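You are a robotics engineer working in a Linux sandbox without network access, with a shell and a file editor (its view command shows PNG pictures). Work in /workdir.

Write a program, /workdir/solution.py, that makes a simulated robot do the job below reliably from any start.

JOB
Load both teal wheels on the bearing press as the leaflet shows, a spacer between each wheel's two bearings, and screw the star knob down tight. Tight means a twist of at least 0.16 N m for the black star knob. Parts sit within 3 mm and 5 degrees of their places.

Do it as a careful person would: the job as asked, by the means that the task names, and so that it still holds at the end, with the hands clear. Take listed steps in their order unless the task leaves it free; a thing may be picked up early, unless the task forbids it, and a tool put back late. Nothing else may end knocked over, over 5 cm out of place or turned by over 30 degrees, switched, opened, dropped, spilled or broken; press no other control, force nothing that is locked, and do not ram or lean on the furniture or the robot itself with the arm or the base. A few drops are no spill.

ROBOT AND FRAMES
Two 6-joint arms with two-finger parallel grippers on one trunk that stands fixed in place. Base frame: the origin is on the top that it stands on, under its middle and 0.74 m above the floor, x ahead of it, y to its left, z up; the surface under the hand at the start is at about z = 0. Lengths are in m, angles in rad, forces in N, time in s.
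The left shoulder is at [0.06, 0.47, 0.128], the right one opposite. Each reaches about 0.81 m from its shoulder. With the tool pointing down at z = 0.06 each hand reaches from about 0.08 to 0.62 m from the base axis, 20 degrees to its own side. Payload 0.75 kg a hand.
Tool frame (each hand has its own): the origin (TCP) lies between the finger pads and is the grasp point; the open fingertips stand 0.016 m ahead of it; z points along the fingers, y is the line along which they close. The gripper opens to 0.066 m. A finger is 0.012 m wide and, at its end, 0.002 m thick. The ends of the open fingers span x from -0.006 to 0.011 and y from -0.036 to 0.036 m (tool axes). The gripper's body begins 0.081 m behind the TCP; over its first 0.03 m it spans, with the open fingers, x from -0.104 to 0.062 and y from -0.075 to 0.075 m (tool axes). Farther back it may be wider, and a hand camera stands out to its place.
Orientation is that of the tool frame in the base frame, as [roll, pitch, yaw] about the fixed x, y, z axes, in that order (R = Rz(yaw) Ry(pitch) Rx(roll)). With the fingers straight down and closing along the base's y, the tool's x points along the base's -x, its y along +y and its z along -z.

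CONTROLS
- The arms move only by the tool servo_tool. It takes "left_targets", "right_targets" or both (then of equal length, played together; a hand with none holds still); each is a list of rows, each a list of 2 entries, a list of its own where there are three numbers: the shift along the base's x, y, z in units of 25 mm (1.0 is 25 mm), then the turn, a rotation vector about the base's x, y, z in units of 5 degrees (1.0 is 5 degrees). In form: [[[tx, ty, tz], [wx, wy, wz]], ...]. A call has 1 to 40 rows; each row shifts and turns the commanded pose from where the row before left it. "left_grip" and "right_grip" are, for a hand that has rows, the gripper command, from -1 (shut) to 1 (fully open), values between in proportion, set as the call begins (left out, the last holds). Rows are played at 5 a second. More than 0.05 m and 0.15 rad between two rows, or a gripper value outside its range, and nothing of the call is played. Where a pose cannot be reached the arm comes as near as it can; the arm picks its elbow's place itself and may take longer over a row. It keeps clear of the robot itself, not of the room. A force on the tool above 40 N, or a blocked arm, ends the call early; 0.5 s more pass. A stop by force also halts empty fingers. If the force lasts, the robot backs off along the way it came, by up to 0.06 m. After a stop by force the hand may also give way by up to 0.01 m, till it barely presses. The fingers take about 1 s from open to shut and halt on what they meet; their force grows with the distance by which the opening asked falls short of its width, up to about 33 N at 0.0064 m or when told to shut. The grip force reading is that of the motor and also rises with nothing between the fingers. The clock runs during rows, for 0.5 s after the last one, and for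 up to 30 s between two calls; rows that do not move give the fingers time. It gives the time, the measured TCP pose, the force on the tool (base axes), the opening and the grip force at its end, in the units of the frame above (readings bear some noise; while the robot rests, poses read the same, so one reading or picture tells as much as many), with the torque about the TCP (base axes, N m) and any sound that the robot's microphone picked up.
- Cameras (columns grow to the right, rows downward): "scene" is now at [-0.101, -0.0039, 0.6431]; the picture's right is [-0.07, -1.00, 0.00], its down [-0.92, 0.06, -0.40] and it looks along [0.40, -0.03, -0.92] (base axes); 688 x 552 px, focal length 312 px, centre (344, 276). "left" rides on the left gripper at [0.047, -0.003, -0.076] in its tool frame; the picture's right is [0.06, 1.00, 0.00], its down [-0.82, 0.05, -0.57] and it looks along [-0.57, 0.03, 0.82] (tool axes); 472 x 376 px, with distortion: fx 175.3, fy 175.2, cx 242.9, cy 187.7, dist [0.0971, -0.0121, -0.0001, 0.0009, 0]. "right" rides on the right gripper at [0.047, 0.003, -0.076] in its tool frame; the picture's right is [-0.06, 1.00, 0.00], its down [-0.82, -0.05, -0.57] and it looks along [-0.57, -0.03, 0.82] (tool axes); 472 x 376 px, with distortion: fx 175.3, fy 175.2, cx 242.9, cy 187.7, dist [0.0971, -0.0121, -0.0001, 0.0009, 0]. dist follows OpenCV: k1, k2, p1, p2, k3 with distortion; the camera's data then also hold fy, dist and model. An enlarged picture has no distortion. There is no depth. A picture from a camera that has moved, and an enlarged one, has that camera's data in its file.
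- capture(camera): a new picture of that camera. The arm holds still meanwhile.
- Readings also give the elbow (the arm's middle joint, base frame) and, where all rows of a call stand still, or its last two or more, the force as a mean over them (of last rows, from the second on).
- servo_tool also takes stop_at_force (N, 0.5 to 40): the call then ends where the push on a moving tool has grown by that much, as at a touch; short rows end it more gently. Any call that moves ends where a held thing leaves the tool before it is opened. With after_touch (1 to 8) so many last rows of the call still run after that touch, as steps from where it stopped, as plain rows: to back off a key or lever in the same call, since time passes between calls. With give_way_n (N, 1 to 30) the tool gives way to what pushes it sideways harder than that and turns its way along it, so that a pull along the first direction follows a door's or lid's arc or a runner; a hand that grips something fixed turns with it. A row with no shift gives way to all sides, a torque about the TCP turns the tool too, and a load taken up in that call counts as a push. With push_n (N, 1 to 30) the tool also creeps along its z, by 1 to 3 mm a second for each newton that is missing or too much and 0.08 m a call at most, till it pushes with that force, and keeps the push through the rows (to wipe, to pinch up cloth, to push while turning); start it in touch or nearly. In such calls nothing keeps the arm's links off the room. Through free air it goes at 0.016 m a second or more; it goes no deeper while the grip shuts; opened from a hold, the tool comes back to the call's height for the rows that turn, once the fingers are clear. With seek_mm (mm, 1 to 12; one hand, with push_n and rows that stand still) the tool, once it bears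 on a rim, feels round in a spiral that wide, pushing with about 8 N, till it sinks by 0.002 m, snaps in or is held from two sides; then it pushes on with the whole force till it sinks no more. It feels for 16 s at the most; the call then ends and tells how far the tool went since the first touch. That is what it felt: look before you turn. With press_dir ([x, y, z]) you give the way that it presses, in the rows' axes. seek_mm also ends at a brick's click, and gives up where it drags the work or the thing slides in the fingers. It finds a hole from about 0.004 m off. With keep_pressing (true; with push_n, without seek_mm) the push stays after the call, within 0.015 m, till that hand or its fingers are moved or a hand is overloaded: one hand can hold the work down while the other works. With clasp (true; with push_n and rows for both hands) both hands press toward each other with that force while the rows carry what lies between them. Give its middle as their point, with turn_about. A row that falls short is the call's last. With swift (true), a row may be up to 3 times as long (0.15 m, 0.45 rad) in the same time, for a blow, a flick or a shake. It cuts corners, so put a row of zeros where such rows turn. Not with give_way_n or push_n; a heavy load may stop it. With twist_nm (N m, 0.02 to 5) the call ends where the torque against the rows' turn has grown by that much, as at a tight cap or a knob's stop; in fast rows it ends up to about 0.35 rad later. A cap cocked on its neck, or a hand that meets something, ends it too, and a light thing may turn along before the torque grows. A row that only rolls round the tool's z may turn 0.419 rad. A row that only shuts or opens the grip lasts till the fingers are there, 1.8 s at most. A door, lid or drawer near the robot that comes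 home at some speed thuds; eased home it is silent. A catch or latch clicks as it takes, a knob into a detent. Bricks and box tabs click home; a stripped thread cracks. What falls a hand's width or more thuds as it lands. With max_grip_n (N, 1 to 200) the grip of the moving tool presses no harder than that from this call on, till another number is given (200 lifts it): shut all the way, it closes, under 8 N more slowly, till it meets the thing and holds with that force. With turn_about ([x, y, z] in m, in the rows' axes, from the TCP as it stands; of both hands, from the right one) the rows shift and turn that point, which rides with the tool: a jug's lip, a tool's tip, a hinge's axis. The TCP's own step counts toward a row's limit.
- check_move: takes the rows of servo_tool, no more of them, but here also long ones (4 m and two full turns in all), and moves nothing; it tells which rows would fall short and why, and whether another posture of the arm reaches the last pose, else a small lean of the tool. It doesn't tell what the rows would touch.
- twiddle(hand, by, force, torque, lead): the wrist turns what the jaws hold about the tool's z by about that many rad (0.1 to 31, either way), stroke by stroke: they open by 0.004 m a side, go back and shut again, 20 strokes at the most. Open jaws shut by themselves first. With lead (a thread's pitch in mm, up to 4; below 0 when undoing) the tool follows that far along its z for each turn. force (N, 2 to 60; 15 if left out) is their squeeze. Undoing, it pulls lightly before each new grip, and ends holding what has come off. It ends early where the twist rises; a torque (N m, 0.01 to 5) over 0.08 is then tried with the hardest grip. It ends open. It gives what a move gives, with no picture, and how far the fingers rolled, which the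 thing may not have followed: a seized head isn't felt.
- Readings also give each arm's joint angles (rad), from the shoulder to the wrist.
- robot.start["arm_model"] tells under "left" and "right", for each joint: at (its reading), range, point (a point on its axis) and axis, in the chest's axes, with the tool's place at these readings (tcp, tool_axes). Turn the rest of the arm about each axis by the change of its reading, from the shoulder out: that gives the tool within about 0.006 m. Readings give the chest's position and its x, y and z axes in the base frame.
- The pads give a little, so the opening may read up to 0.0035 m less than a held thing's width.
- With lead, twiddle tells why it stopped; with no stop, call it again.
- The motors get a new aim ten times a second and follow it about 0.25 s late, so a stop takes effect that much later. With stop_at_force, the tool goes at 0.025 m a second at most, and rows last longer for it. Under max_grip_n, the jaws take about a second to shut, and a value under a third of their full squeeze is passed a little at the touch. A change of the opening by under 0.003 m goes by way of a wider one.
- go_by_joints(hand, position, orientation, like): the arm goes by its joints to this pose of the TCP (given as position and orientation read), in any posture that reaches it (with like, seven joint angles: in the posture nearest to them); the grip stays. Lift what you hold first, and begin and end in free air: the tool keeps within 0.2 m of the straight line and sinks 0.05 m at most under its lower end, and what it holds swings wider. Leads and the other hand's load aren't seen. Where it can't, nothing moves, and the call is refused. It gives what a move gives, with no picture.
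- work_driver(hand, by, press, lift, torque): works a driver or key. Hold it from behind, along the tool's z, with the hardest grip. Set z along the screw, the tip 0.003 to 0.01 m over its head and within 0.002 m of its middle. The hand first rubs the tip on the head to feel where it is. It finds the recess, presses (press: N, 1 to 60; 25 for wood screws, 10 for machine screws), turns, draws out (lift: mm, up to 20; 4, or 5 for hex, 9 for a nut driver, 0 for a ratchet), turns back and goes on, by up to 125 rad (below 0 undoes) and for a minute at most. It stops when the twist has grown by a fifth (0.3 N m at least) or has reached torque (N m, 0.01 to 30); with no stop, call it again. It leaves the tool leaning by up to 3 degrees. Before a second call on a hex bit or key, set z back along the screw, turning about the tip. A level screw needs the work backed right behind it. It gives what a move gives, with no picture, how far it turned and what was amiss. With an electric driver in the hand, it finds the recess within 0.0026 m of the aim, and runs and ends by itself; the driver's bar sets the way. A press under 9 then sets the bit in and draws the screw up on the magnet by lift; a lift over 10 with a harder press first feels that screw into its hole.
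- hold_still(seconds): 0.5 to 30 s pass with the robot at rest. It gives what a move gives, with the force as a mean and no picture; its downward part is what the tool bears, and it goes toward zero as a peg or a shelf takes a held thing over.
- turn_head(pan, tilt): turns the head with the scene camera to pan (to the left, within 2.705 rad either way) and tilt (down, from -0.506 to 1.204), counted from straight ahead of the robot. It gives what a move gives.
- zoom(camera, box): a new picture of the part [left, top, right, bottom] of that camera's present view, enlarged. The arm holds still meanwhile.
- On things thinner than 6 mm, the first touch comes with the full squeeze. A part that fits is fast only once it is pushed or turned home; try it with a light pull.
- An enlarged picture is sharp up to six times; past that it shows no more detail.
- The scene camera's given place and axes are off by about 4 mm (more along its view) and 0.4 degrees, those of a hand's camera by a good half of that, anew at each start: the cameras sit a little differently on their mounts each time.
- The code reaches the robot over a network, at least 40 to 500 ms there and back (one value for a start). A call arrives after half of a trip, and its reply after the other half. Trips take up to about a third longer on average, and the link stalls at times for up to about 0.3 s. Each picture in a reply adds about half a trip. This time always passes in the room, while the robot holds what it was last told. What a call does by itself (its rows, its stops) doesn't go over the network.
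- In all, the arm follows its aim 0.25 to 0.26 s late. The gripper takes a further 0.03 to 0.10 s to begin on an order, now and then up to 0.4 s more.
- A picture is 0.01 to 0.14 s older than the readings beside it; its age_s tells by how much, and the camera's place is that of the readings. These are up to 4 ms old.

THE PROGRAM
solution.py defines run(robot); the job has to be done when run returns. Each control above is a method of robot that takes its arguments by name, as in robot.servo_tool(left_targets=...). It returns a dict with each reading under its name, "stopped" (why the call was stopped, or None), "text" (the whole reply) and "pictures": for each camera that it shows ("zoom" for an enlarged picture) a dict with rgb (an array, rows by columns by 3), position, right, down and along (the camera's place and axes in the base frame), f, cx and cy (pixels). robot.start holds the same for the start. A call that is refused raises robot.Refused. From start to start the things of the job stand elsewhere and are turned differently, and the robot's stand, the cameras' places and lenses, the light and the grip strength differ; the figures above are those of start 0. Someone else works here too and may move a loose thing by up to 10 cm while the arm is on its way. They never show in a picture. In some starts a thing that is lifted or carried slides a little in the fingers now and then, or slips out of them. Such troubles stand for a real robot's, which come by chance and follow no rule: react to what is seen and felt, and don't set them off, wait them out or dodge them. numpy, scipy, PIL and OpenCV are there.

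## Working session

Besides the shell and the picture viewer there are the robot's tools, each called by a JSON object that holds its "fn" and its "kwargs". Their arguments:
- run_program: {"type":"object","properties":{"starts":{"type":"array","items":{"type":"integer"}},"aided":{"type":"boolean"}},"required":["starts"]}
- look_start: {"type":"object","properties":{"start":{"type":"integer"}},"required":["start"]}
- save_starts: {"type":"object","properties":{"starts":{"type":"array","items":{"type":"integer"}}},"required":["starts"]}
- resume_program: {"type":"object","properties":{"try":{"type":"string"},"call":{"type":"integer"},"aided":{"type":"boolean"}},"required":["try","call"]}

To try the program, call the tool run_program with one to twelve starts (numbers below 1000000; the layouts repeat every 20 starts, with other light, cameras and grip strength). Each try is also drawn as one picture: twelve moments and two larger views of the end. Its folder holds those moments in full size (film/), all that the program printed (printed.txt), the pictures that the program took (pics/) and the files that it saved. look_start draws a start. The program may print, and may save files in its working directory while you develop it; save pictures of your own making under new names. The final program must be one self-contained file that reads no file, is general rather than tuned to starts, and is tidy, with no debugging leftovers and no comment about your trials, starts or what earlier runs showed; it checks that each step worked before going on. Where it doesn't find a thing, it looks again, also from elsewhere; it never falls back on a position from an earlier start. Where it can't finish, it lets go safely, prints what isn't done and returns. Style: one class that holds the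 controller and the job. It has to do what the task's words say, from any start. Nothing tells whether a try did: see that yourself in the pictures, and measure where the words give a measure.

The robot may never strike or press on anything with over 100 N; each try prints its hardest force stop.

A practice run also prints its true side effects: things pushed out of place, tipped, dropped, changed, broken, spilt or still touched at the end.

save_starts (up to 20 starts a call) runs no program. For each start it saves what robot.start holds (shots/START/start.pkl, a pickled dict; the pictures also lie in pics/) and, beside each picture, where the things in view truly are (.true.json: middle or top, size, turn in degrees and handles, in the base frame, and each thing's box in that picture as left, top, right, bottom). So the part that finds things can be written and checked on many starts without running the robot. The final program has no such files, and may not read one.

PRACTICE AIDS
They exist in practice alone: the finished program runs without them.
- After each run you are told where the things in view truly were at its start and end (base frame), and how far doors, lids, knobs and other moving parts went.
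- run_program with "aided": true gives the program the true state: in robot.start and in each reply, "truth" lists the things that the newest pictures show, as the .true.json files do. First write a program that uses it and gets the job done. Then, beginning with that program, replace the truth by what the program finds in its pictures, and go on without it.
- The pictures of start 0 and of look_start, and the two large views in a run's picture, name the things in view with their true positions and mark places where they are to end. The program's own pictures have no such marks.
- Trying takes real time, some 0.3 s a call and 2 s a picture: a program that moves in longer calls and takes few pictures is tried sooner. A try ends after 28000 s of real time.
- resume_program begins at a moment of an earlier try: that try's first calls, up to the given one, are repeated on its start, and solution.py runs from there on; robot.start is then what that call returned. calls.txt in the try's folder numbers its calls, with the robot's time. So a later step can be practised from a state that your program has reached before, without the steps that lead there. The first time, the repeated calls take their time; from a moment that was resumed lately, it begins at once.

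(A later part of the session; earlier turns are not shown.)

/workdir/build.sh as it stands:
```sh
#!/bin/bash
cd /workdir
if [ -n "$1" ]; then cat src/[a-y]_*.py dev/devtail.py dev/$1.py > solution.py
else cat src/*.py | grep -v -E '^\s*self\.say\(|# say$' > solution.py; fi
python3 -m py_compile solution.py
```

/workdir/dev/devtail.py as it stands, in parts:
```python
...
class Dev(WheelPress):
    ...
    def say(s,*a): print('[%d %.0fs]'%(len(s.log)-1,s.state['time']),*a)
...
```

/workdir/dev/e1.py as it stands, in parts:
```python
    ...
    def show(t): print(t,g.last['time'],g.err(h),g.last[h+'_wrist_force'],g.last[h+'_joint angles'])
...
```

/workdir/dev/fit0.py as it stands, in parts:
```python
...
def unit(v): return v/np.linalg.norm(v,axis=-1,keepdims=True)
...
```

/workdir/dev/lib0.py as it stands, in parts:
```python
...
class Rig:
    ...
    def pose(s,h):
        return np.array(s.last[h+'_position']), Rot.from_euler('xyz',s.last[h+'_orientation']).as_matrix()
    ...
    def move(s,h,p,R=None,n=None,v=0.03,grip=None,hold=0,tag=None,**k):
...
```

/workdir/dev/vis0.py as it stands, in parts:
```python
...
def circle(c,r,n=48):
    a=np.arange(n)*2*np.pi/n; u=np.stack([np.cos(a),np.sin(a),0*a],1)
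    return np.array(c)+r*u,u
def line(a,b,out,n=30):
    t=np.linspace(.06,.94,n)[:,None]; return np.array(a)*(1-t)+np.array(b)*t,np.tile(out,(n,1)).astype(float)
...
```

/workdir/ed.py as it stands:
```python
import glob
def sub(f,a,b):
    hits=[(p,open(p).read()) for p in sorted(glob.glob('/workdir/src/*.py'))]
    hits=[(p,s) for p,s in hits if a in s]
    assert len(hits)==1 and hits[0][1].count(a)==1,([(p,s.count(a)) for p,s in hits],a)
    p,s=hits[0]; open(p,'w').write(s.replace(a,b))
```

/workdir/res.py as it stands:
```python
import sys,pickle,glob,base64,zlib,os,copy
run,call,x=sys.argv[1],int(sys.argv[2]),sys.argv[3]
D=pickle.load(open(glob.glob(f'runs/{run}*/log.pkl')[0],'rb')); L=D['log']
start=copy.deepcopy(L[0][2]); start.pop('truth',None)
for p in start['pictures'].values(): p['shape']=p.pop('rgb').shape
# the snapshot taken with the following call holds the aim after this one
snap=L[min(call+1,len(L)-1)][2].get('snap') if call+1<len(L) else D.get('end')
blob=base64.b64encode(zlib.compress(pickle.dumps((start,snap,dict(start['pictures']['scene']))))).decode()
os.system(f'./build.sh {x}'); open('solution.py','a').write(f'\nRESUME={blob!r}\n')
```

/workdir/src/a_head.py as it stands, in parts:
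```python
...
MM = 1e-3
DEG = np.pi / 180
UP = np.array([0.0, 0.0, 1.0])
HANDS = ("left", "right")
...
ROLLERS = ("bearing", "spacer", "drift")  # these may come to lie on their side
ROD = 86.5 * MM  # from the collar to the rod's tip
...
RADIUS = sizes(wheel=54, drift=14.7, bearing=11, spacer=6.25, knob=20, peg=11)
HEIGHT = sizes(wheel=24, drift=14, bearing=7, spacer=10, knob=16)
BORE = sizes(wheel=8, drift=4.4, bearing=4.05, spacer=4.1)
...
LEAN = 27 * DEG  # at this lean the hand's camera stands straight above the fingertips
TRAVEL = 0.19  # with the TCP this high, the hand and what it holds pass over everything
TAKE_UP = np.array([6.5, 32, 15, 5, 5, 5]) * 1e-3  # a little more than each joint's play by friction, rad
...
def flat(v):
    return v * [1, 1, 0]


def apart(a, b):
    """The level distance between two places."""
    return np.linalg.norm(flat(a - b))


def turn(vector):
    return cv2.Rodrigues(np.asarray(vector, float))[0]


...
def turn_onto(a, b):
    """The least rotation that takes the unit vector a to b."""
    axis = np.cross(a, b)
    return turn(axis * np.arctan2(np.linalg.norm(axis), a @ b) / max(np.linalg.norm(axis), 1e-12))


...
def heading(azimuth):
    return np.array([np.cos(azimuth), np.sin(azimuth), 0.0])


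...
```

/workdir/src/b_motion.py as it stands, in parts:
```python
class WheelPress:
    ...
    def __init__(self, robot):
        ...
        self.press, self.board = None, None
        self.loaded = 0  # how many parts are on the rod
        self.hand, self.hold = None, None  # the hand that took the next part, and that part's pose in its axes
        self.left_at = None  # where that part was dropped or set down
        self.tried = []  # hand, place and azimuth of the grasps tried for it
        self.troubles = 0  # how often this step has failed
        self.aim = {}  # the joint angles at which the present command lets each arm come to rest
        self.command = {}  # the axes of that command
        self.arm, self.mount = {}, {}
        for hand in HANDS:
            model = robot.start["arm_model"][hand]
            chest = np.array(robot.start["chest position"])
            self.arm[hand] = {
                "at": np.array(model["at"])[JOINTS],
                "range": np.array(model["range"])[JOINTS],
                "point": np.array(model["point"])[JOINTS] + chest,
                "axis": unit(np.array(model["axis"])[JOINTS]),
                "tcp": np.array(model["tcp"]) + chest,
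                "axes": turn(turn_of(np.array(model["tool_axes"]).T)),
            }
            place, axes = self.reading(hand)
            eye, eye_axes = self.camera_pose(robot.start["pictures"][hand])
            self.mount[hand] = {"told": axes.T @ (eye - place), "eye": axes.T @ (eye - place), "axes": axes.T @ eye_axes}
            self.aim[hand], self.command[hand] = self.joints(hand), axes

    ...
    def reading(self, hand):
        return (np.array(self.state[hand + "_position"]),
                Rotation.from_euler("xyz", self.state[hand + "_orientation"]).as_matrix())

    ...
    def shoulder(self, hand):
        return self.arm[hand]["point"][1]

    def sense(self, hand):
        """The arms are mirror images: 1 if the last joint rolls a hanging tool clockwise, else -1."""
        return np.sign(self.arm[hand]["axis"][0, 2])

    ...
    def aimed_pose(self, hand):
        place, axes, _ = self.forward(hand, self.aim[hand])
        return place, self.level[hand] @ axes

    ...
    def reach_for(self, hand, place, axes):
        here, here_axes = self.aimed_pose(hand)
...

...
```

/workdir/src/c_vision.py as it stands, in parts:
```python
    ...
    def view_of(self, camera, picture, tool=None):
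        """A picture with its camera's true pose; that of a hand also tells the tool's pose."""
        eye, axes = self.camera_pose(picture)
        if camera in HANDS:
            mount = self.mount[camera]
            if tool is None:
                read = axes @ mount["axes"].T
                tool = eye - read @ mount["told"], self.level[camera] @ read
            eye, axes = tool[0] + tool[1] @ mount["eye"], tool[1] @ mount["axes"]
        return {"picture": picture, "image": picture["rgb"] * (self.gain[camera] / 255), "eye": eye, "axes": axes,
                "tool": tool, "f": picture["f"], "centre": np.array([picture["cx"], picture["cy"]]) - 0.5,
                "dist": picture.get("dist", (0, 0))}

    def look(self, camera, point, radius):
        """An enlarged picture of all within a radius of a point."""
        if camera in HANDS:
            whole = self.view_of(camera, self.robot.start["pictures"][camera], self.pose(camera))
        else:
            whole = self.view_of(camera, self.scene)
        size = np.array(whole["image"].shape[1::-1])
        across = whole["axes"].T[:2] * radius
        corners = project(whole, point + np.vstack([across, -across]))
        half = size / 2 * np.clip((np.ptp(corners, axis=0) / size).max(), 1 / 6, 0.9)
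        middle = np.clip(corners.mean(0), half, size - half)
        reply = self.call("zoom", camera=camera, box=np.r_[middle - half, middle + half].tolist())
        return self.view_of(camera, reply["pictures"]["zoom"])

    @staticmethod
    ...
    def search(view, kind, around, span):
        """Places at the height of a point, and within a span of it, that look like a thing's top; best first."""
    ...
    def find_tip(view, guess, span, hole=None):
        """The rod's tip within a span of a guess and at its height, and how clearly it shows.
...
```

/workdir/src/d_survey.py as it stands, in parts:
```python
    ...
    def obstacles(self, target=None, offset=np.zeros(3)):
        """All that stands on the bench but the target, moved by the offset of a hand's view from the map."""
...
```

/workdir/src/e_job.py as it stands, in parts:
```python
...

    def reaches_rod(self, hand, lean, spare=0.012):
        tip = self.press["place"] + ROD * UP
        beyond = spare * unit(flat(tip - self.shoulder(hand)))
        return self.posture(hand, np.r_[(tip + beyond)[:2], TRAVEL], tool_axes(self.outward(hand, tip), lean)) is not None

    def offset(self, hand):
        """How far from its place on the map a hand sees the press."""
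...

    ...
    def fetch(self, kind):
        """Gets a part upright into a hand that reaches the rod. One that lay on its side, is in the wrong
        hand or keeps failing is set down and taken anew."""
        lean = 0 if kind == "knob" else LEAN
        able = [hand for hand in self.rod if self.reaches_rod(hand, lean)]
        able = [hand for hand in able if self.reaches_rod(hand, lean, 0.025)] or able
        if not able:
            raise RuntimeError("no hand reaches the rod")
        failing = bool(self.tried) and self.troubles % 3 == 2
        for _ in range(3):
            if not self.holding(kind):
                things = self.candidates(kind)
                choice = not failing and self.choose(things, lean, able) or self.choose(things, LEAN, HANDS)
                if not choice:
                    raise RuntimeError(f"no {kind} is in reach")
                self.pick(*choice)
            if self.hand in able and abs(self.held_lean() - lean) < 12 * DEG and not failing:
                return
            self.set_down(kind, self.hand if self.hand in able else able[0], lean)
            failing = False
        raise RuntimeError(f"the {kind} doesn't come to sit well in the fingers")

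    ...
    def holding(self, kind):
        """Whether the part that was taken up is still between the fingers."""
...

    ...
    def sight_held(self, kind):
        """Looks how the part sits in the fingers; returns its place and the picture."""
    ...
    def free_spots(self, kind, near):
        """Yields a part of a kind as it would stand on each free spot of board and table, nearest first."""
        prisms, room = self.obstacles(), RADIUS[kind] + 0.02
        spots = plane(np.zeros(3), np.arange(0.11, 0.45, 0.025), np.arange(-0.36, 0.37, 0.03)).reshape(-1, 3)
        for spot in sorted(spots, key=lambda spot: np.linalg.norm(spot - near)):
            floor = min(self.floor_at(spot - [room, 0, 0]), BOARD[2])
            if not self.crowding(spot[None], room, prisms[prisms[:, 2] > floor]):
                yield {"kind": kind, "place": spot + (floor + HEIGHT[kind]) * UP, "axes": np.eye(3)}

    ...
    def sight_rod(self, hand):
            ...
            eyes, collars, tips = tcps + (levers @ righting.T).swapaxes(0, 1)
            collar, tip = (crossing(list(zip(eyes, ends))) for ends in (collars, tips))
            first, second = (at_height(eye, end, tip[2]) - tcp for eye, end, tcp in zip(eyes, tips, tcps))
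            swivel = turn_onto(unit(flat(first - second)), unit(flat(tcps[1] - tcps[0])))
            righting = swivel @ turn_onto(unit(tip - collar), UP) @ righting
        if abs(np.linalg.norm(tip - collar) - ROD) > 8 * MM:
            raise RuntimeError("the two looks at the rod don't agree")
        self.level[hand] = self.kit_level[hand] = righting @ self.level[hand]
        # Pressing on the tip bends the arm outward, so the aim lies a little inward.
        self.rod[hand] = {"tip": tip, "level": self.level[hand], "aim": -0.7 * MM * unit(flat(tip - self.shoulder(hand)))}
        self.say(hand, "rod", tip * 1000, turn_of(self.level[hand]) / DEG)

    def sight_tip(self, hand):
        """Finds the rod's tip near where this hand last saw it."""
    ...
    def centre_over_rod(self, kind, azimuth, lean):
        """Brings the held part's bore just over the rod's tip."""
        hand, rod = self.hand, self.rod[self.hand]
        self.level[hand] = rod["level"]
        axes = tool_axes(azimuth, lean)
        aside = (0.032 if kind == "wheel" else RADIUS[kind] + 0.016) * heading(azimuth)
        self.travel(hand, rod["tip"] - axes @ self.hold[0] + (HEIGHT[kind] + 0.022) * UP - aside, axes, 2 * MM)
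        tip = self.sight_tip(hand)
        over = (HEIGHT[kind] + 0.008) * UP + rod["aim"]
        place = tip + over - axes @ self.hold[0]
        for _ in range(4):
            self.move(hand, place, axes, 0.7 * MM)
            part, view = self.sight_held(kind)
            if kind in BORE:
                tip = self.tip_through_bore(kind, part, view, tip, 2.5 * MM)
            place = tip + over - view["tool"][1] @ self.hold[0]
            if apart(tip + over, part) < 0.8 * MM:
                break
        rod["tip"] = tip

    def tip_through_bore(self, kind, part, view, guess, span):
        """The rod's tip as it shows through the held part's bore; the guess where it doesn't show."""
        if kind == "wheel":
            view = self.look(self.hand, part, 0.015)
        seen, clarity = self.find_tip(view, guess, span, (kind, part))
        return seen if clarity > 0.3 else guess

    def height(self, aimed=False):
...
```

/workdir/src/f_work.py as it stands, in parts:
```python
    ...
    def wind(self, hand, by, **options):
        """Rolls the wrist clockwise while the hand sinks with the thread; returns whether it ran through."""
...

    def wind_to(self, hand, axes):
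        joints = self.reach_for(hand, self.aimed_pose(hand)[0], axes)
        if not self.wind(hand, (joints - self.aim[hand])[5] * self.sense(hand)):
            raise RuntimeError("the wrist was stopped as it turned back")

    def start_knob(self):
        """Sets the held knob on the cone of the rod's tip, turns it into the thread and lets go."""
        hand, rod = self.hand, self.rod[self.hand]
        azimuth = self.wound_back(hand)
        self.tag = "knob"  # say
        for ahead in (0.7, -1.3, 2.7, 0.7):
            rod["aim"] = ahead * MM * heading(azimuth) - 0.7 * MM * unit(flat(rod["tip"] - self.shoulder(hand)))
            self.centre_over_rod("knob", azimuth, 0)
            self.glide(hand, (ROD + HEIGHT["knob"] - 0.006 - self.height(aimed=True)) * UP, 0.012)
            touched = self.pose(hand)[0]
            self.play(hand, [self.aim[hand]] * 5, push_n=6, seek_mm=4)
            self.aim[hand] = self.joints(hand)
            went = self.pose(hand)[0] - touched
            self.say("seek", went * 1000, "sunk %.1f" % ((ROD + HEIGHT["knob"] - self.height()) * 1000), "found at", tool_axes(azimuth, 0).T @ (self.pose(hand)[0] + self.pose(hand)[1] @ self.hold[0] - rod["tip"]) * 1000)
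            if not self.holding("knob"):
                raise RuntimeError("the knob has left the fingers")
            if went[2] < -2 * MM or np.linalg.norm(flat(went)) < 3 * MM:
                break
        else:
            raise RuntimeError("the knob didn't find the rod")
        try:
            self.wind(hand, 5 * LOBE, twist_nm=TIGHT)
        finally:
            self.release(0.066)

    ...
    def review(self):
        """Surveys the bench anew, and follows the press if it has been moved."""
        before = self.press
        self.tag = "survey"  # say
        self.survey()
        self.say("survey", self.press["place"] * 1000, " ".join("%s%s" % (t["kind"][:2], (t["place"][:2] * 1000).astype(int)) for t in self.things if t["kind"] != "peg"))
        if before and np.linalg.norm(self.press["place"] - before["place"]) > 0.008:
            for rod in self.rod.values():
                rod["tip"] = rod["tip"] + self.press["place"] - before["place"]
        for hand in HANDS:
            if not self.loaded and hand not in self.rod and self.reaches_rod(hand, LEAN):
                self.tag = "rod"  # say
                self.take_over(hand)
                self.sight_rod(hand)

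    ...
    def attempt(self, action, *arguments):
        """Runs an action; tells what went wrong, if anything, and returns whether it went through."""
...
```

View /workdir/m.png

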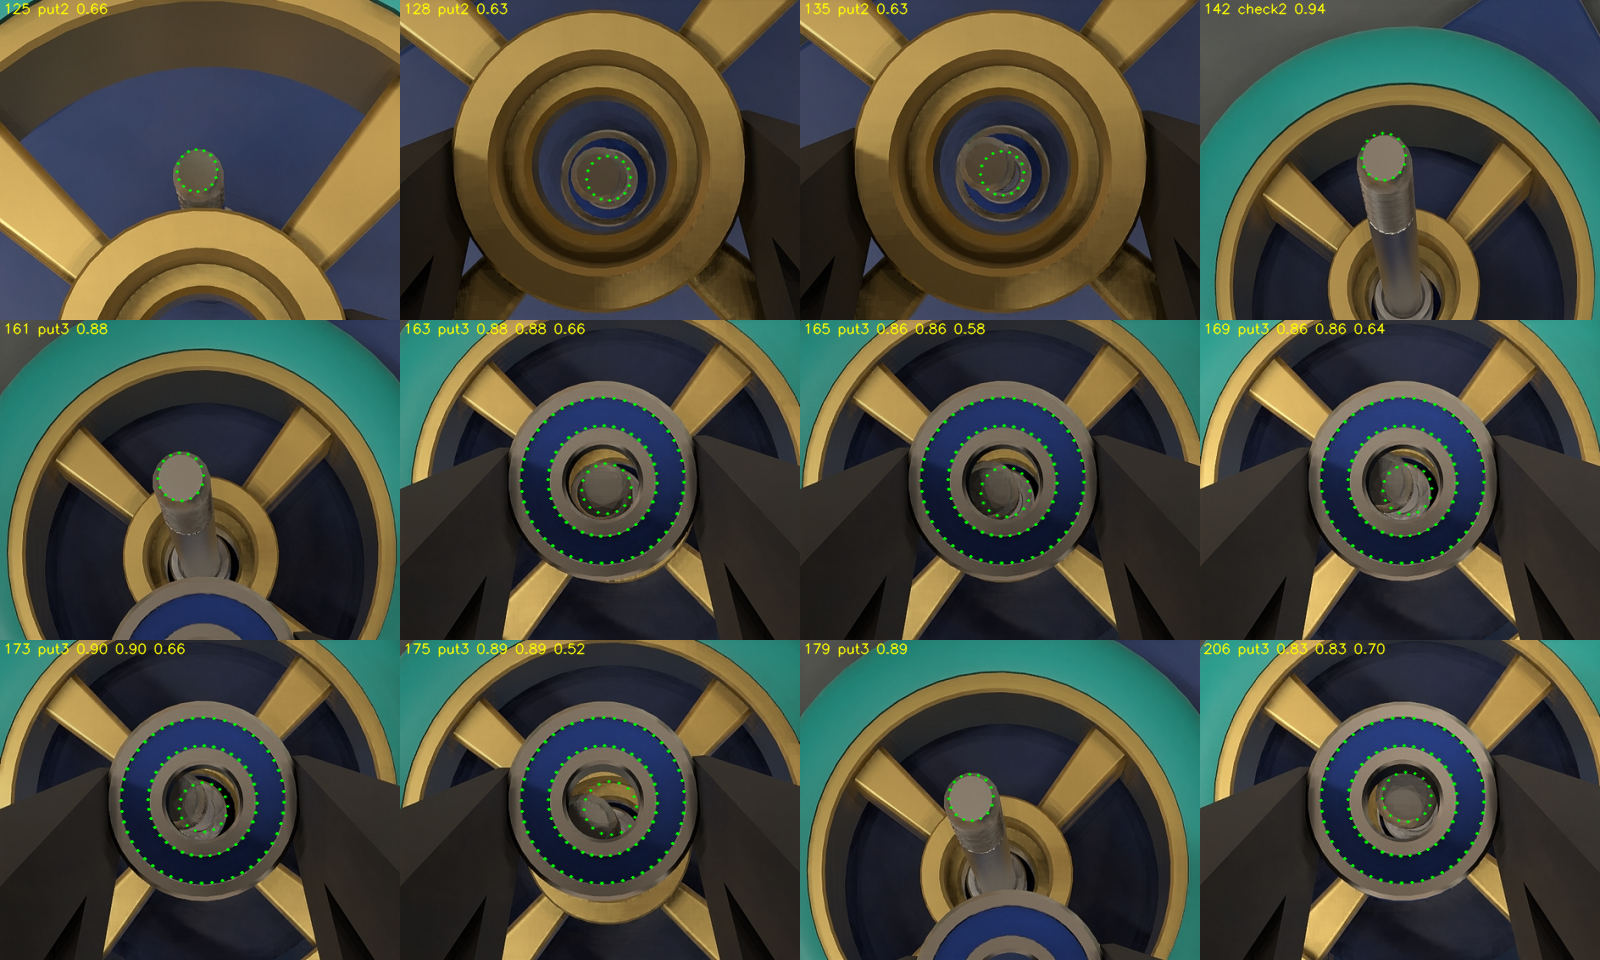

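```bash
cd /workdir && cat > t40.py <<'E'
import re,glob,sys,numpy as np,cv2
rows=[]
for f in sorted(sum([glob.glob(f'runs/{r}*/printed.txt') for r in sys.argv[1:]],[])):
    rod={};cum=None
    for l in open(f):
        m=re.search(r'(left|right) rod \[(.*?)\]',l)
        if m: rod[m[1]]=np.array(m[2].split(),float)
        m=re.search(r'--- (\w+) (\w+)',l)
        if m: kind,hand=m[1],m[2]
        if 'entered' in l: cum=None
        m=re.search(r'tip \[(.*?)\] ([\d.]+)( off)?',l)
        if m and not m[3]: cum=np.zeros(2); n=0
        if m and m[3] and cum is not None:
            d=np.array(m[1].split(),float); cl=float(m[2])
            s=1 if hand=='left' else -1
            o=rod[hand][:2]-[60,470*s]; a=np.arctan2(o[1],o[0])+.5*s; o=np.array([np.cos(a),np.sin(a)]); t=np.array([-o[1],o[0]])*s
            rows.append((f[5:19],kind,hand,(cum+d)@o,(cum+d)@t,cl,n)); n+=1
            if cl>.3: cum=cum+d
kinds=['bearing','spacer','wheel','drift']; ims=[]
for k in kinds:
    im=np.full((500,500,3),255,np.uint8)
    for r in (1,2,3): cv2.circle(im,(250,250),70*r,(200,200,200),1)
    cv2.line(im,(0,250),(500,250),(200,200,200));cv2.line(im,(250,0),(250,500),(200,200,200))
    R=[r for r in rows if r[1]==k]
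    for r in R: cv2.circle(im,(int(250+70*r[3]),int(250-70*r[4])),3,(0,160,0) if r[5]>.55 else (255,0,0) if r[5]>.42 else (0,0,255),-1 if r[5]>.3 else 1)
    cv2.putText(im,k,(5,20),0,.6,(0,0,0),1); ims.append(im)
    A=np.array([r[3:6] for r in R]); G=A[A[:,2]>.55]; print(k,len(A),len(G),G.mean(0),G.std(0))
for run in sorted({r[0] for r in rows}):
    for h in ('left','right'):
        G=np.array([r[3:6] for r in rows if r[0]==run and r[2]==h and r[5]>.5 and r[1]!='wheel'])
        if len(G): print(run,h,len(G),G.mean(0).round(2),G.std(0).round(2))
cv2.imwrite('m.png',np.vstack([np.hstack(ims[:2]),np.hstack(ims[2:])]))
E
python3 t40.py 040 041 042 043 045
```

```text
bearing 173 67 [-0.28339699 -0.0470848   0.64895522] [0.31707381 0.2604398  0.07012003]
spacer 88 14 [-0.19166962  0.03448071  0.635     ] [0.24791694 0.23277125 0.04806989]
wheel 84 29 [-0.18622893  0.08633036  0.71068966] [0.28073207 0.21274929 0.07148335]
drift 68 11 [-0.28279145  0.1985427   0.62909091] [0.21906547 0.33694094 0.0614158 ]
040_start212/p left 6 [-0.02 -0.06  0.63] [0.07 0.11 0.08]
040_start212/p right 1 [-0.42  0.03  0.63] [0. 0. 0.]
040_start213/p left 9 [-0.1   0.09  0.59] [0.1  0.25 0.04]
040_start213/p right 4 [-0.12 -0.17  0.55] [0.18 0.09 0.04]
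040_start216/p left 6 [-0.46  0.15  0.69] [0.18 0.09 0.07]
040_start216/p right 3 [-0.03 -0.02  0.58] [0.13 0.2  0.09]
040_start217/p left 6 [-0.35  0.07  0.58] [0.12 0.46 0.06]
040_start217/p right 2 [0.08 0.06 0.55] [0.1  0.2  0.02]
041_start218/p left 3 [-0.21 -0.01  0.55] [0.11 0.07 0.04]
041_start220/p left 6 [ 0.01 -0.06  0.6 ] [0.11 0.21 0.05]
041_start221/p left 4 [-0.99 -0.42  0.52] [0.1  0.06 0.02]
041_start221/p right 2 [-0.08 -0.07  0.55] [0.34 0.23 0.02]
041_start223/p left 4 [-0.17 -0.22  0.55] [0.11 0.13 0.04]
041_start223/p right 3 [0.15 0.34 0.53] [0.2  0.35 0.01]
041_start227/p left 7 [-0.34  0.24  0.57] [0.22 0.26 0.05]
041_start227/p right 2 [-0.12 -0.26  0.52] [0.15 0.04 0.01]
042_start222/p left 5 [-0.01 -0.1   0.63] [0.02 0.14 0.04]
042_start225/p left 5 [-0.06  0.47  0.55] [0.17 0.4  0.02]
042_start225/p right 2 [0.41 0.14 0.52] [0.14 0.31 0.01]
042_start226/p left 9 [-0.32 -0.11  0.57] [0.16 0.14 0.05]
042_start226/p right 1 [0.22 0.05 0.52] [0. 0. 0.]
042_start230/p left 4 [0.13 0.35 0.64] [0.13 0.21 0.05]
042_start230/p right 1 [ 0.79 -0.42  0.52] [0. 0. 0.]
042_start239/p left 5 [-0.22 -0.    0.64] [0.15 0.11 0.06]
042_start239/p right 2 [-0.55  0.4   0.52] [0.65 0.7  0.01]
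043_start224/p left 2 [-0.39  0.    0.55] [0.11 0.03 0.01]
043_start224/p right 5 [-0.63  0.13  0.57] [0.75 0.21 0.05]
043_start228/p left 5 [-0.4   0.14  0.69] [0.18 0.12 0.07]
043_start231/p left 3 [-0.34 -0.15  0.57] [0.14 0.13 0.02]
043_start231/p right 1 [0.01 0.5  0.59] [0. 0. 0.]
043_start235/p left 2 [-0.43  0.29  0.52] [0.19 0.62 0.02]
043_start235/p right 2 [ 0.14 -0.08  0.57] [0.21 0.01 0.06]
045_start6416/ left 4 [-0.46  0.05  0.73] [0.14 0.19 0.05]
045_start6416/ right 7 [ 0.02 -0.13  0.52] [0.18 0.16 0.02]
045_start9187/ left 16 [-0.48 -0.29  0.7 ] [0.16 0.28 0.05]
045_start9187/ right 2 [-0.03 -0.14  0.52] [0.11 0.19 0.01]
```

View /workdir/m.png

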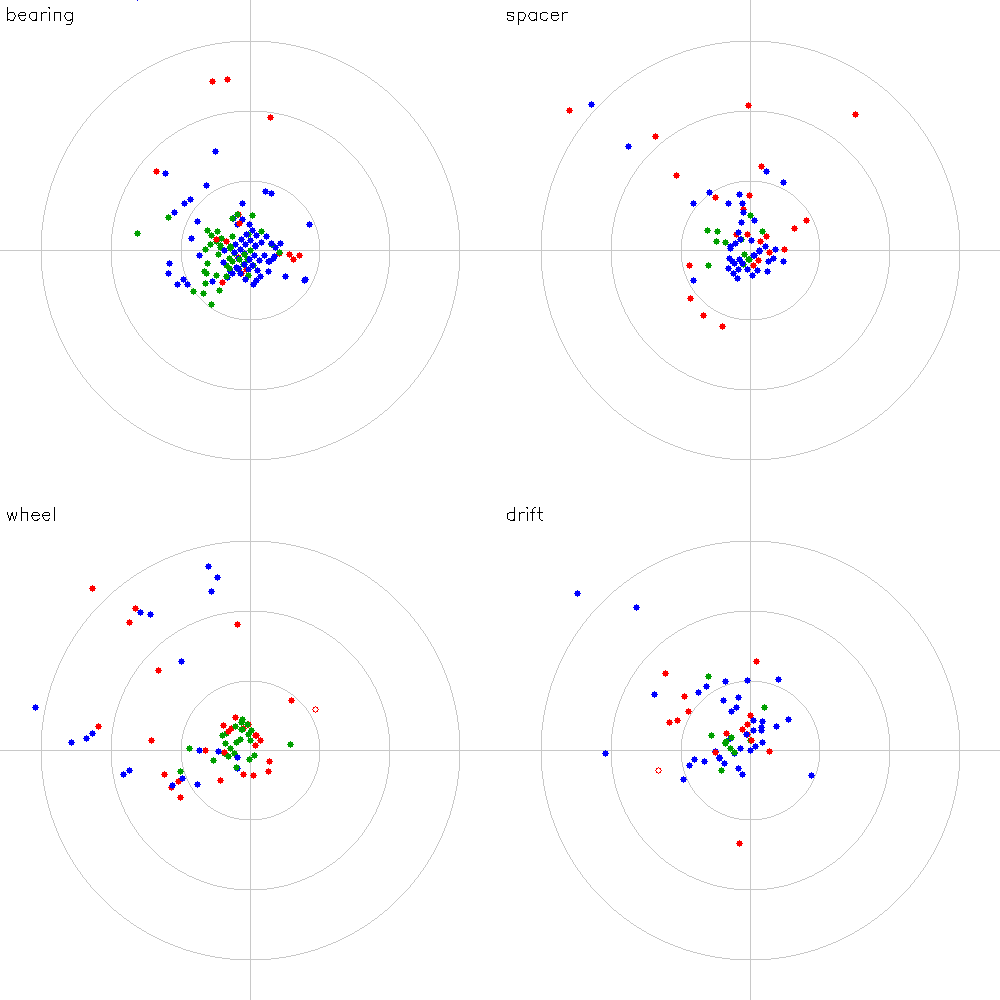

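```bash
cd /workdir && cat > patch45.py <<'E'
from ed import sub
# camera mount from all pictures
sub('', '''            self.mount[hand] = {"told": axes.T @ (eye - place), "eye": axes.T @ (eye - place), "axes": axes.T @ eye_axes}
''', '''            self.mount[hand] = {"told": [axes.T @ (eye - place)], "eye": axes.T @ (eye - place), "axes": axes.T @ eye_axes}
''')
sub('', '''        self.arm, self.mount = {}, {}
''', '''        self.arm = {}
        self.mount = {}  # a hand camera's places as each picture told them, and its true pose; in the tool's axes
''')
sub('', '''tool = eye - read @ mount["told"], self.level''', '''tool = eye - read @ np.median(mount["told"], axis=0), self.level''')
sub('', '''        reply = self.call("zoom", camera=camera, box=np.r_[middle - half, middle + half].tolist())
        return self.view_of(camera, reply["pictures"]["zoom"])
''', '''        picture = self.call("zoom", camera=camera, box=np.r_[middle - half, middle + half].tolist())["pictures"]["zoom"]
        if camera in HANDS:
            place, axes = self.reading(camera)
            self.mount[camera]["told"].append(axes.T @ (picture["position"] - place))
        return self.view_of(camera, picture)
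''')
# aim
sub('', '''TRAVEL = 0.19 ''', '''INWARD = 1.1 * MM  # pressing on the rod's tip bends the arm outward, so the aim lies this far towards the shoulder
TRAVEL = 0.19 ''')
sub('', '''        # Pressing on the tip bends the arm outward, so the aim lies a little inward.
        self.rod[hand] = {"tip": tip, "level": self.level[hand], "aim": -0.7 * MM * unit(flat(tip - self.shoulder(hand)))}
''', '''        self.rod[hand] = {"tip": tip, "level": self.level[hand], "aim": np.zeros(3)}
''')
sub('', '''        tip = self.sight_tip(hand)
        over = (HEIGHT[kind] + 0.008) * UP + rod["aim"]
        place = tip + over - axes @ self.hold[0]
        for _ in range(4):
            self.move(hand, place, axes, 0.7 * MM)
            part, view = self.sight_held(kind)
            if kind in BORE:
                tip = self.tip_through_bore(kind, part, view, tip, 2.5 * MM)
            place = tip + over - view["tool"][1] @ self.hold[0]
            if apart(tip + over, part) < 0.8 * MM:
                break
        rod["tip"] = tip

    def tip_through_bore(self, kind, part, view, guess, span):
        """The rod's tip as it shows through the held part's bore; the guess where it doesn't show."""
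        if kind == "wheel":
            view = self.look(self.hand, part, 0.015)
        seen, clarity = self.find_tip(view, guess, span, (kind, part))
        return seen if clarity > 0.3 else guess
''', '''        tip = rod["tip"] = self.sight_tip(hand)
        over = (HEIGHT[kind] + 0.008) * UP + INWARD * unit(flat(self.shoulder(hand) - tip)) + rod["aim"]
        place = tip + over - axes @ self.hold[0]
        for _ in range(6):
            self.move(hand, place, axes, 0.7 * MM)
            part, view = self.sight_held(kind)
            if kind in ROLLERS:
                tip = self.tip_through_bore(kind, part, view, rod["tip"], 2.5 * MM)
            place = tip + over - view["tool"][1] @ self.hold[0]
            if apart(tip + over, part) < 0.7 * MM:
                break

    def tip_through_bore(self, kind, part, view, guess, span):
        """A guess at the rod's tip, drawn to what shows through the held part's bore as far as that is clear and near."""
        seen, clarity = self.find_tip(view, guess, span, (kind, part))
        return guess + (seen - guess) * np.clip(4 * clarity - 1 - apart(seen, guess) / span, 0, 1)

    def correct_aim(self, kind):
        """Learns from where the rod's tip shows under a part that has missed it, and checks how the part sits now."""
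        rod, (tcp, tool) = self.rod[self.hand], self.pose(self.hand)
        part = tcp + tool @ self.hold[0]
        under = part - HEIGHT[kind] * UP
        tip = self.tip_through_bore(kind, part, self.look(self.hand, part, 0.015), under, 3.5 * MM)
        rod["aim"] = 0.7 * rod["aim"] + 0.25 * flat(tip - under)
        self.sight_held(kind)
''')
sub('', '''            part, view = self.sight_held(kind)
            under = part - HEIGHT[kind] * UP
            miss = flat(self.tip_through_bore(kind, part, view, under, 3.5 * MM) - under)
            rod["aim"] = 0.8 * rod["aim"] + 0.4 * miss
''', '''            self.correct_aim(kind)
''')
sub('', '''        for ahead in (0.7, -1.3, 2.7, 0.7):
            rod["aim"] = ahead * MM * heading(azimuth) - 0.7 * MM * unit(flat(rod["tip"] - self.shoulder(hand)))
''', '''        for ahead in (1.1, -0.9, 3.1, 1.1):
            rod["aim"] = ahead * MM * heading(azimuth)
''')
# askew parts, reach
sub('', '''        """Gets a part upright into a hand that reaches the rod. One that lay on its side, is in the wrong
        hand or keeps failing is set down and taken anew."""
        lean = 0 if kind == "knob" else LEAN
        able = [hand for hand in self.rod if self.reaches_rod(hand, lean)]
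        able = [hand for hand in able if self.reaches_rod(hand, lean, 0.025)] or able
        if not able:
            raise RuntimeError("no hand reaches the rod")
        failing = bool(self.tried) and self.troubles % 3 == 2
''', '''        """Gets a part upright into a hand that reaches the rod. One that lay on its side, has tipped in the
        fingers, is in the wrong hand or keeps failing is set down and taken anew."""
        lean = 0 if kind == "knob" else LEAN
        for spare in (0.025, 0.012, 0):
            able = [hand for hand in self.rod if self.reaches_rod(hand, lean, spare)]
            if able:
                break
        else:
            raise RuntimeError("no hand reaches the rod")
        tipped = self.holding(kind) and not self.attempt(self.sight_held, kind)
        failing = tipped or bool(self.tried) and self.troubles % 3 == 2
''')
sub('', '''    def reaches_rod(self, hand, lean, spare=0.012):
        tip = self.press["place"] + ROD * UP
''', '''    def reaches_rod(self, hand, lean, spare):
        tip = self.press["place"] + ROD * UP + self.offset(hand)
''')
sub('', '''self.reaches_rod(hand, LEAN):''', '''self.reaches_rod(hand, LEAN, 0.012):''')
sub('', '''prisms, room = self.obstacles(), RADIUS[kind] + 0.02''', '''prisms, room = self.obstacles(), max(RADIUS[kind] + 0.02, 0.045)''')
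# the commanded axis from the wobble
sub('', '''    def wind_to(self, hand, axes):
        joints = self.reach_for(hand, self.aimed_pose(hand)[0], axes)
        if not self.wind(hand, (joints - self.aim[hand])[5] * self.sense(hand)):
            raise RuntimeError("the wrist was stopped as it turned back")
''', '''    def wind_to(self, hand, axes):
        """Rolls the free wrist. How the tool wobbles in about half a turn tells where its commanded axis truly lies."""
        by = (self.reach_for(hand, self.aimed_pose(hand)[0], axes) - self.aim[hand])[5] * self.sense(hand)
        axis, before = self.command[hand][:, 2], self.reading(hand)[1][:, 2]
        if not self.wind(hand, by):
            raise RuntimeError("the wrist was stopped as it turned back")
        if np.cos(by) < -0.25:
            error = np.linalg.lstsq(turn(axis * by) - np.eye(3), self.reading(hand)[1][:, 2] - before, rcond=0.1)[0]
            self.say("  wobble", error / DEG)
            self.command[hand] = turn_onto(axis, unit(axis + error)) @ self.command[hand]
''')
E
python3 patch45.py && ./build.sh x8 && grep -n 'told' src/*.py dev/*.py res.py | cut -c1-160; cat t33.py | head -20
```

```text
src/b_motion.py:23:        self.mount = {}  # a hand camera's places as each picture told them, and its true pose; in the tool's axes
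src/b_motion.py:37:            self.mount[hand] = {"told": [axes.T @ (eye - place)], "eye": axes.T @ (eye - place), "axes": axes.T @ eye_axes}
src/c_vision.py:15:                tool = eye - read @ np.median(mount["told"], axis=0), self.level[camera] @ read
src/c_vision.py:35:            self.mount[camera]["told"].append(axes.T @ (picture["position"] - place))
dev/x1.py:14:        g.say(h,'q',g.joints(h),'cal',g.calibrate_camera(h),g.fits[-1]['out'][2],(g.mount[h]['eye']-g.mount[h]['told'])*1000)
dev/x4.py:13:        g.move(h,tip+UP*.05-heading(az)*.05,R,within=.004); g.tag='cal'; g.say(g.calibrate_camera(h),g.fits[-1]['out'][2],(g.mount[h]['eye']-g.moun
exec(open('/workdir/show.py').read().split('if __name__')[0])
np.set_printoptions(precision=2,suppress=True,linewidth=200)
class Rb: pass
r=Rb(); r.start=pickle.load(open('shots/16/start.pkl','rb')); g=WheelPress(r)
print(g.arm['right']['range'])
for lean in (0,LEAN):
  for d in np.arange(.44,.64,.01):
    h='right'; tip=g.shoulder(h)*[1,1,0]+d*heading(1.2)
    ax=tool_axes(g.outward(h,tip),lean); o=[]
    for z in (.157,.19,.2):
        q=g.posture(h,tip+z*UP,ax)
        if q is None: o.append('--'); continue
        J=g.forward(h,q)[2]; de=np.linalg.solve(J,[0,0,-1,0,0,0]); back=TAKE_UP*np.where(de>-.2,1,-1)
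        o.append('elbow %.2f desc %.1f dip %.1f'%(q[2],de[1],(J@back)[2]*1000))
    print('%.0f %.2f'%(lean/DEG,d),' | '.join(o))
import json
for n in range(20):
    T=json.load(open(glob.glob(f'shots/{n}/**/*scene*.true.json',recursive=True)[0])); T=T if isinstance(T,list) else T['things']
    p=np.array([t for t in T if t['name']=='bearing press'][0]['centre'])
    print(n,p[:2],'%.3f %.3f'%tuple(apart(p,g.shoulder(h)) for h in HANDS))
```

```bash
cd /workdir && python3 - <<'E'
from ed import sub
sub('', 'for spare in (0.025, 0.012, 0):','for spare in (0.02, 0.01, 0):')
E
./build.sh x8
```

```text
(no output)
```

{"fn": "run_program", "kwargs": {"starts": [9187,6416,213,221]}}

```text
start 9187: the program ran to its end; ended at 956 s after 484 calls; force stops 0; side effects: none; picture: runs/046_start9187/film.png
truly, at the start (base frame, m): bearing press middle [0.297, -0.013, 0.071], turned -27.0 degrees; blue sealed bearing middle [0.244, 0.101, 0.026], turned -91.0 degrees; bearing spacer middle [0.246, 0.221, 0.027], turned -91.0 degrees; teal stunt wheel middle [0.37, 0.18, 0.042], turned -91.0 degrees; blue sealed bearing middle [0.245, 0.161, 0.026], turned -91.0 degrees; red press drift middle [0.198, 0.147, 0.019], turned 108.0 degrees; blue sealed bearing middle [0.242, -0.159, 0.026], turned -91.0 degrees; bearing spacer middle [0.241, -0.279, 0.027], turned -91.0 degrees; teal stunt wheel middle [0.366, -0.24, 0.042], turned -91.0 degrees; blue sealed bearing middle [0.241, -0.219, 0.026], turned -91.0 degrees; red press drift middle [0.334, -0.418, 0.019], turned -79.0 degrees; black star knob middle [0.315, -0.35, 0.026], turned -91.0 degrees; wheel press kit board middle [0.348, -0.03, 0.018], turned -91.0 degrees; wheel press leaflet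 middle [0.625, -0.011, 0.133], turned -90.0 degrees; grease pot middle [0.276, -0.555, 0.023], turned -100.0 degrees
truly, at the end (base frame, m): bearing press middle [0.297, -0.013, 0.071], turned -27.0 degrees; blue sealed bearing middle [0.297, -0.013, 0.1], turned -86.0 degrees; bearing spacer middle [0.297, -0.013, 0.092], turned -95.0 degrees; teal stunt wheel middle [0.297, -0.013, 0.092], turned -38.0 degrees; blue sealed bearing middle [0.297, -0.013, 0.083], turned -104.0 degrees; red press drift middle [0.297, -0.013, 0.073], turned 110.0 degrees; blue sealed bearing middle [0.297, -0.013, 0.062], turned -76.0 degrees; teal stunt wheel middle [0.297, -0.013, 0.054], turned -51.0 degrees; blue sealed bearing middle [0.297, -0.013, 0.045], turned -72.0 degrees; red press drift middle [0.297, -0.013, 0.111], turned 35.0 degrees; black star knob middle [0.297, -0.013, 0.127], turned -18.0 degrees; lube dropper middle [0.376, 0.51, 0.039], turned 90.0 degrees; paste pot middle [0.276, 0.515, 0.021], turned -100.0 degrees; threadlock dropper middle [0.376, -0.56, 0.039], turned 90.0 degrees; teal stunt peg middle [0.466, 0.51, 0.025], turned 90.0 degrees; grease pot middle [0.276, -0.555, 0.023], turned -100.0 degrees
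s]   end/face 0.4095451 0.18826544
Both wheels are loaded and the knob is tight.
[484 956s] END 11

start 6416: the program ran to its end; ended at 1427 s after 680 calls; force stops 0; side effects: none; picture: runs/046_start6416/film.png
truly, at the start (base frame, m): bearing press middle [0.251, 0.03, 0.071], turned -90.0 degrees; blue sealed bearing middle [0.206, 0.16, 0.026], turned -90.0 degrees; bearing spacer middle [0.206, 0.28, 0.027], turned -90.0 degrees; teal stunt wheel middle [0.331, 0.24, 0.042], turned -90.0 degrees; blue sealed bearing middle [0.206, 0.22, 0.026], turned -90.0 degrees; red press drift middle [0.424, 0.104, 0.019], turned 40.0 degrees; blue sealed bearing middle [0.206, -0.1, 0.026], turned -90.0 degrees; bearing spacer middle [0.206, -0.22, 0.027], turned -90.0 degrees; teal stunt wheel middle [0.331, -0.18, 0.042], turned -90.0 degrees; blue sealed bearing middle [0.206, -0.16, 0.026], turned -90.0 degrees; red press drift middle [0.117, -0.072, 0.007], turned -180.0 degrees; black star knob middle [0.281, -0.29, 0.026], turned -90.0 degrees; wheel press kit board middle [0.311, 0.03, 0.018], turned -90.0 degrees; wheel press leaflet middle [0.583, 0.025, 0.133], turned -91.0 degrees
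truly, at the end (base frame, m): bearing press middle [0.251, 0.03, 0.071], turned -90.0 degrees; blue sealed bearing middle [0.251, 0.03, 0.083], turned -86.0 degrees; bearing spacer middle [0.251, 0.03, 0.054], turned -132.0 degrees; teal stunt wheel middle [0.251, 0.031, 0.054], turned -133.0 degrees; blue sealed bearing middle [0.251, 0.031, 0.045], turned -110.0 degrees; red press drift middle [0.251, 0.03, 0.111], turned 20.0 degrees; teal stunt wheel middle [0.251, 0.03, 0.092], turned -48.0 degrees; red press drift middle [0.251, 0.03, 0.073], turned 121.0 degrees; black star knob middle [0.251, 0.03, 0.127], turned -35.0 degrees; threadlock dropper middle [0.326, -0.51, 0.039], turned 90.0 degrees; lube dropper middle [0.326, 0.56, 0.039], turned 90.0 degrees; purple stunt peg middle [0.416, -0.51, 0.025], turned 90.0 degrees; grease pot middle [0.226, -0.505, 0.023], turned -100.0 degrees; teal stunt peg middle [0.416, 0.56, 0.025], turned 90.0 degrees; paste pot middle [0.226, 0.565, 0.021], turned -100.0 degrees; purple stunt peg middle [0.476, -0.505, 0.025], turned 90.0 degrees
]   end/face 0.3138466 0.19357675
Both wheels are loaded and the knob is tight.
[680 1427s] END 11

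start 213: the program ran to its end; ended at 1113 s after 537 calls; force stops 0; side effects: none; picture: runs/046_start213/film.png
truly, at the start (base frame, m): bearing press middle [0.251, -0.02, 0.071], turned -90.0 degrees; blue sealed bearing middle [0.206, 0.11, 0.026], turned -90.0 degrees; bearing spacer middle [0.206, 0.23, 0.027], turned -90.0 degrees; teal stunt wheel middle [0.331, 0.19, 0.042], turned -90.0 degrees; blue sealed bearing middle [0.206, 0.17, 0.026], turned -90.0 degrees; red press drift middle [0.371, 0.102, 0.019], turned 171.0 degrees; blue sealed bearing middle [0.206, -0.15, 0.026], turned -90.0 degrees; bearing spacer middle [0.206, -0.27, 0.027], turned -90.0 degrees; teal stunt wheel middle [0.331, -0.23, 0.042], turned -90.0 degrees; blue sealed bearing middle [0.206, -0.21, 0.026], turned -90.0 degrees; red press drift middle [0.128, -0.148, 0.007], turned 29.0 degrees; black star knob middle [0.281, -0.34, 0.026], turned -90.0 degrees; wheel press kit board middle [0.311, -0.02, 0.018], turned -90.0 degrees; wheel press leaflet middle [0.586, 0.007, 0.133], turned -90.0 degrees
truly, at the end (base frame, m): bearing press middle [0.253, -0.021, 0.071], turned -92.0 degrees; blue sealed bearing middle [0.253, -0.021, 0.1], turned -89.0 degrees; bearing spacer middle [0.253, -0.021, 0.092], turned -98.0 degrees; teal stunt wheel middle [0.253, -0.021, 0.092], turned -133.0 degrees; blue sealed bearing middle [0.253, -0.021, 0.062], turned -93.0 degrees; red press drift middle [0.253, -0.021, 0.111], turned 157.0 degrees; blue sealed bearing middle [0.253, -0.021, 0.083], turned -91.0 degrees; teal stunt wheel middle [0.253, -0.021, 0.054], turned -48.0 degrees; red press drift middle [0.253, -0.021, 0.073], turned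 16.0 degrees; black star knob middle [0.253, -0.021, 0.127], turned -23.0 degrees; lube dropper middle [0.326, 0.51, 0.039], turned 90.0 degrees; threadlock dropper middle [0.326, -0.56, 0.039], turned 90.0 degrees; teal stunt peg middle [0.416, 0.51, 0.025], turned 90.0 degrees; paste pot middle [0.226, 0.515, 0.021], turned -100.0 degrees; purple stunt peg middle [0.416, -0.56, 0.025], turned 90.0 degrees; grease pot middle [0.226, -0.555, 0.023], turned -100.0 degrees
s]   end/face 0.7393859 0.2137857
Both wheels are loaded and the knob is tight.
[537 1113s] END 11

start 221: the program ran to its end; ended at 1222 s after 605 calls; force stops 0; side effects: none; picture: runs/046_start221/film.png
truly, at the start (base frame, m): bearing press middle [0.237, -0.008, 0.071], turned -79.0 degrees; blue sealed bearing middle [0.206, 0.11, 0.026], turned -90.0 degrees; bearing spacer middle [0.206, 0.23, 0.027], turned -90.0 degrees; teal stunt wheel middle [0.331, 0.19, 0.042], turned -90.0 degrees; blue sealed bearing middle [0.206, 0.17, 0.026], turned -90.0 degrees; red press drift middle [0.135, 0.233, 0.007], turned 144.0 degrees; blue sealed bearing middle [0.206, -0.15, 0.026], turned -90.0 degrees; bearing spacer middle [0.206, -0.27, 0.027], turned -90.0 degrees; teal stunt wheel middle [0.331, -0.23, 0.042], turned -90.0 degrees; blue sealed bearing middle [0.206, -0.21, 0.026], turned -90.0 degrees; red press drift middle [0.13, -0.175, 0.007], turned -73.0 degrees; black star knob middle [0.281, -0.34, 0.026], turned -90.0 degrees; wheel press kit board middle [0.311, -0.02, 0.018], turned -90.0 degrees; wheel press leaflet middle [0.588, -0.046, 0.133], turned -90.0 degrees
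truly, at the end (base frame, m): bearing press middle [0.237, -0.008, 0.071], turned -79.0 degrees; blue sealed bearing middle [0.237, -0.008, 0.1], turned -108.0 degrees; bearing spacer middle [0.237, -0.008, 0.092], turned -113.0 degrees; teal stunt wheel middle [0.237, -0.008, 0.092], turned -42.0 degrees; blue sealed bearing middle [0.237, -0.008, 0.062], turned -100.0 degrees; red press drift middle [0.237, -0.008, 0.073], turned 126.0 degrees; blue sealed bearing middle [0.237, -0.008, 0.083], turned -89.0 degrees; bearing spacer middle [0.237, -0.008, 0.054], turned -52.0 degrees; teal stunt wheel middle [0.237, -0.009, 0.054], turned -49.0 degrees; blue sealed bearing middle [0.237, -0.008, 0.045], turned -74.0 degrees; red press drift middle [0.237, -0.008, 0.111], turned 128.0 degrees; black star knob middle [0.237, -0.008, 0.127], turned -14.0 degrees; lube dropper middle [0.326, 0.51, 0.039], turned 90.0 degrees; teal stunt peg middle [0.416, 0.51, 0.025], turned 90.0 degrees; paste pot middle [0.226, 0.515, 0.021], turned -100.0 degrees; threadlock dropper middle [0.326, -0.56, 0.039], turned 90.0 degrees
]   end/face 0.44202816 0.1756361
Both wheels are loaded and the knob is tight.
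[605 1222s] END 11
```

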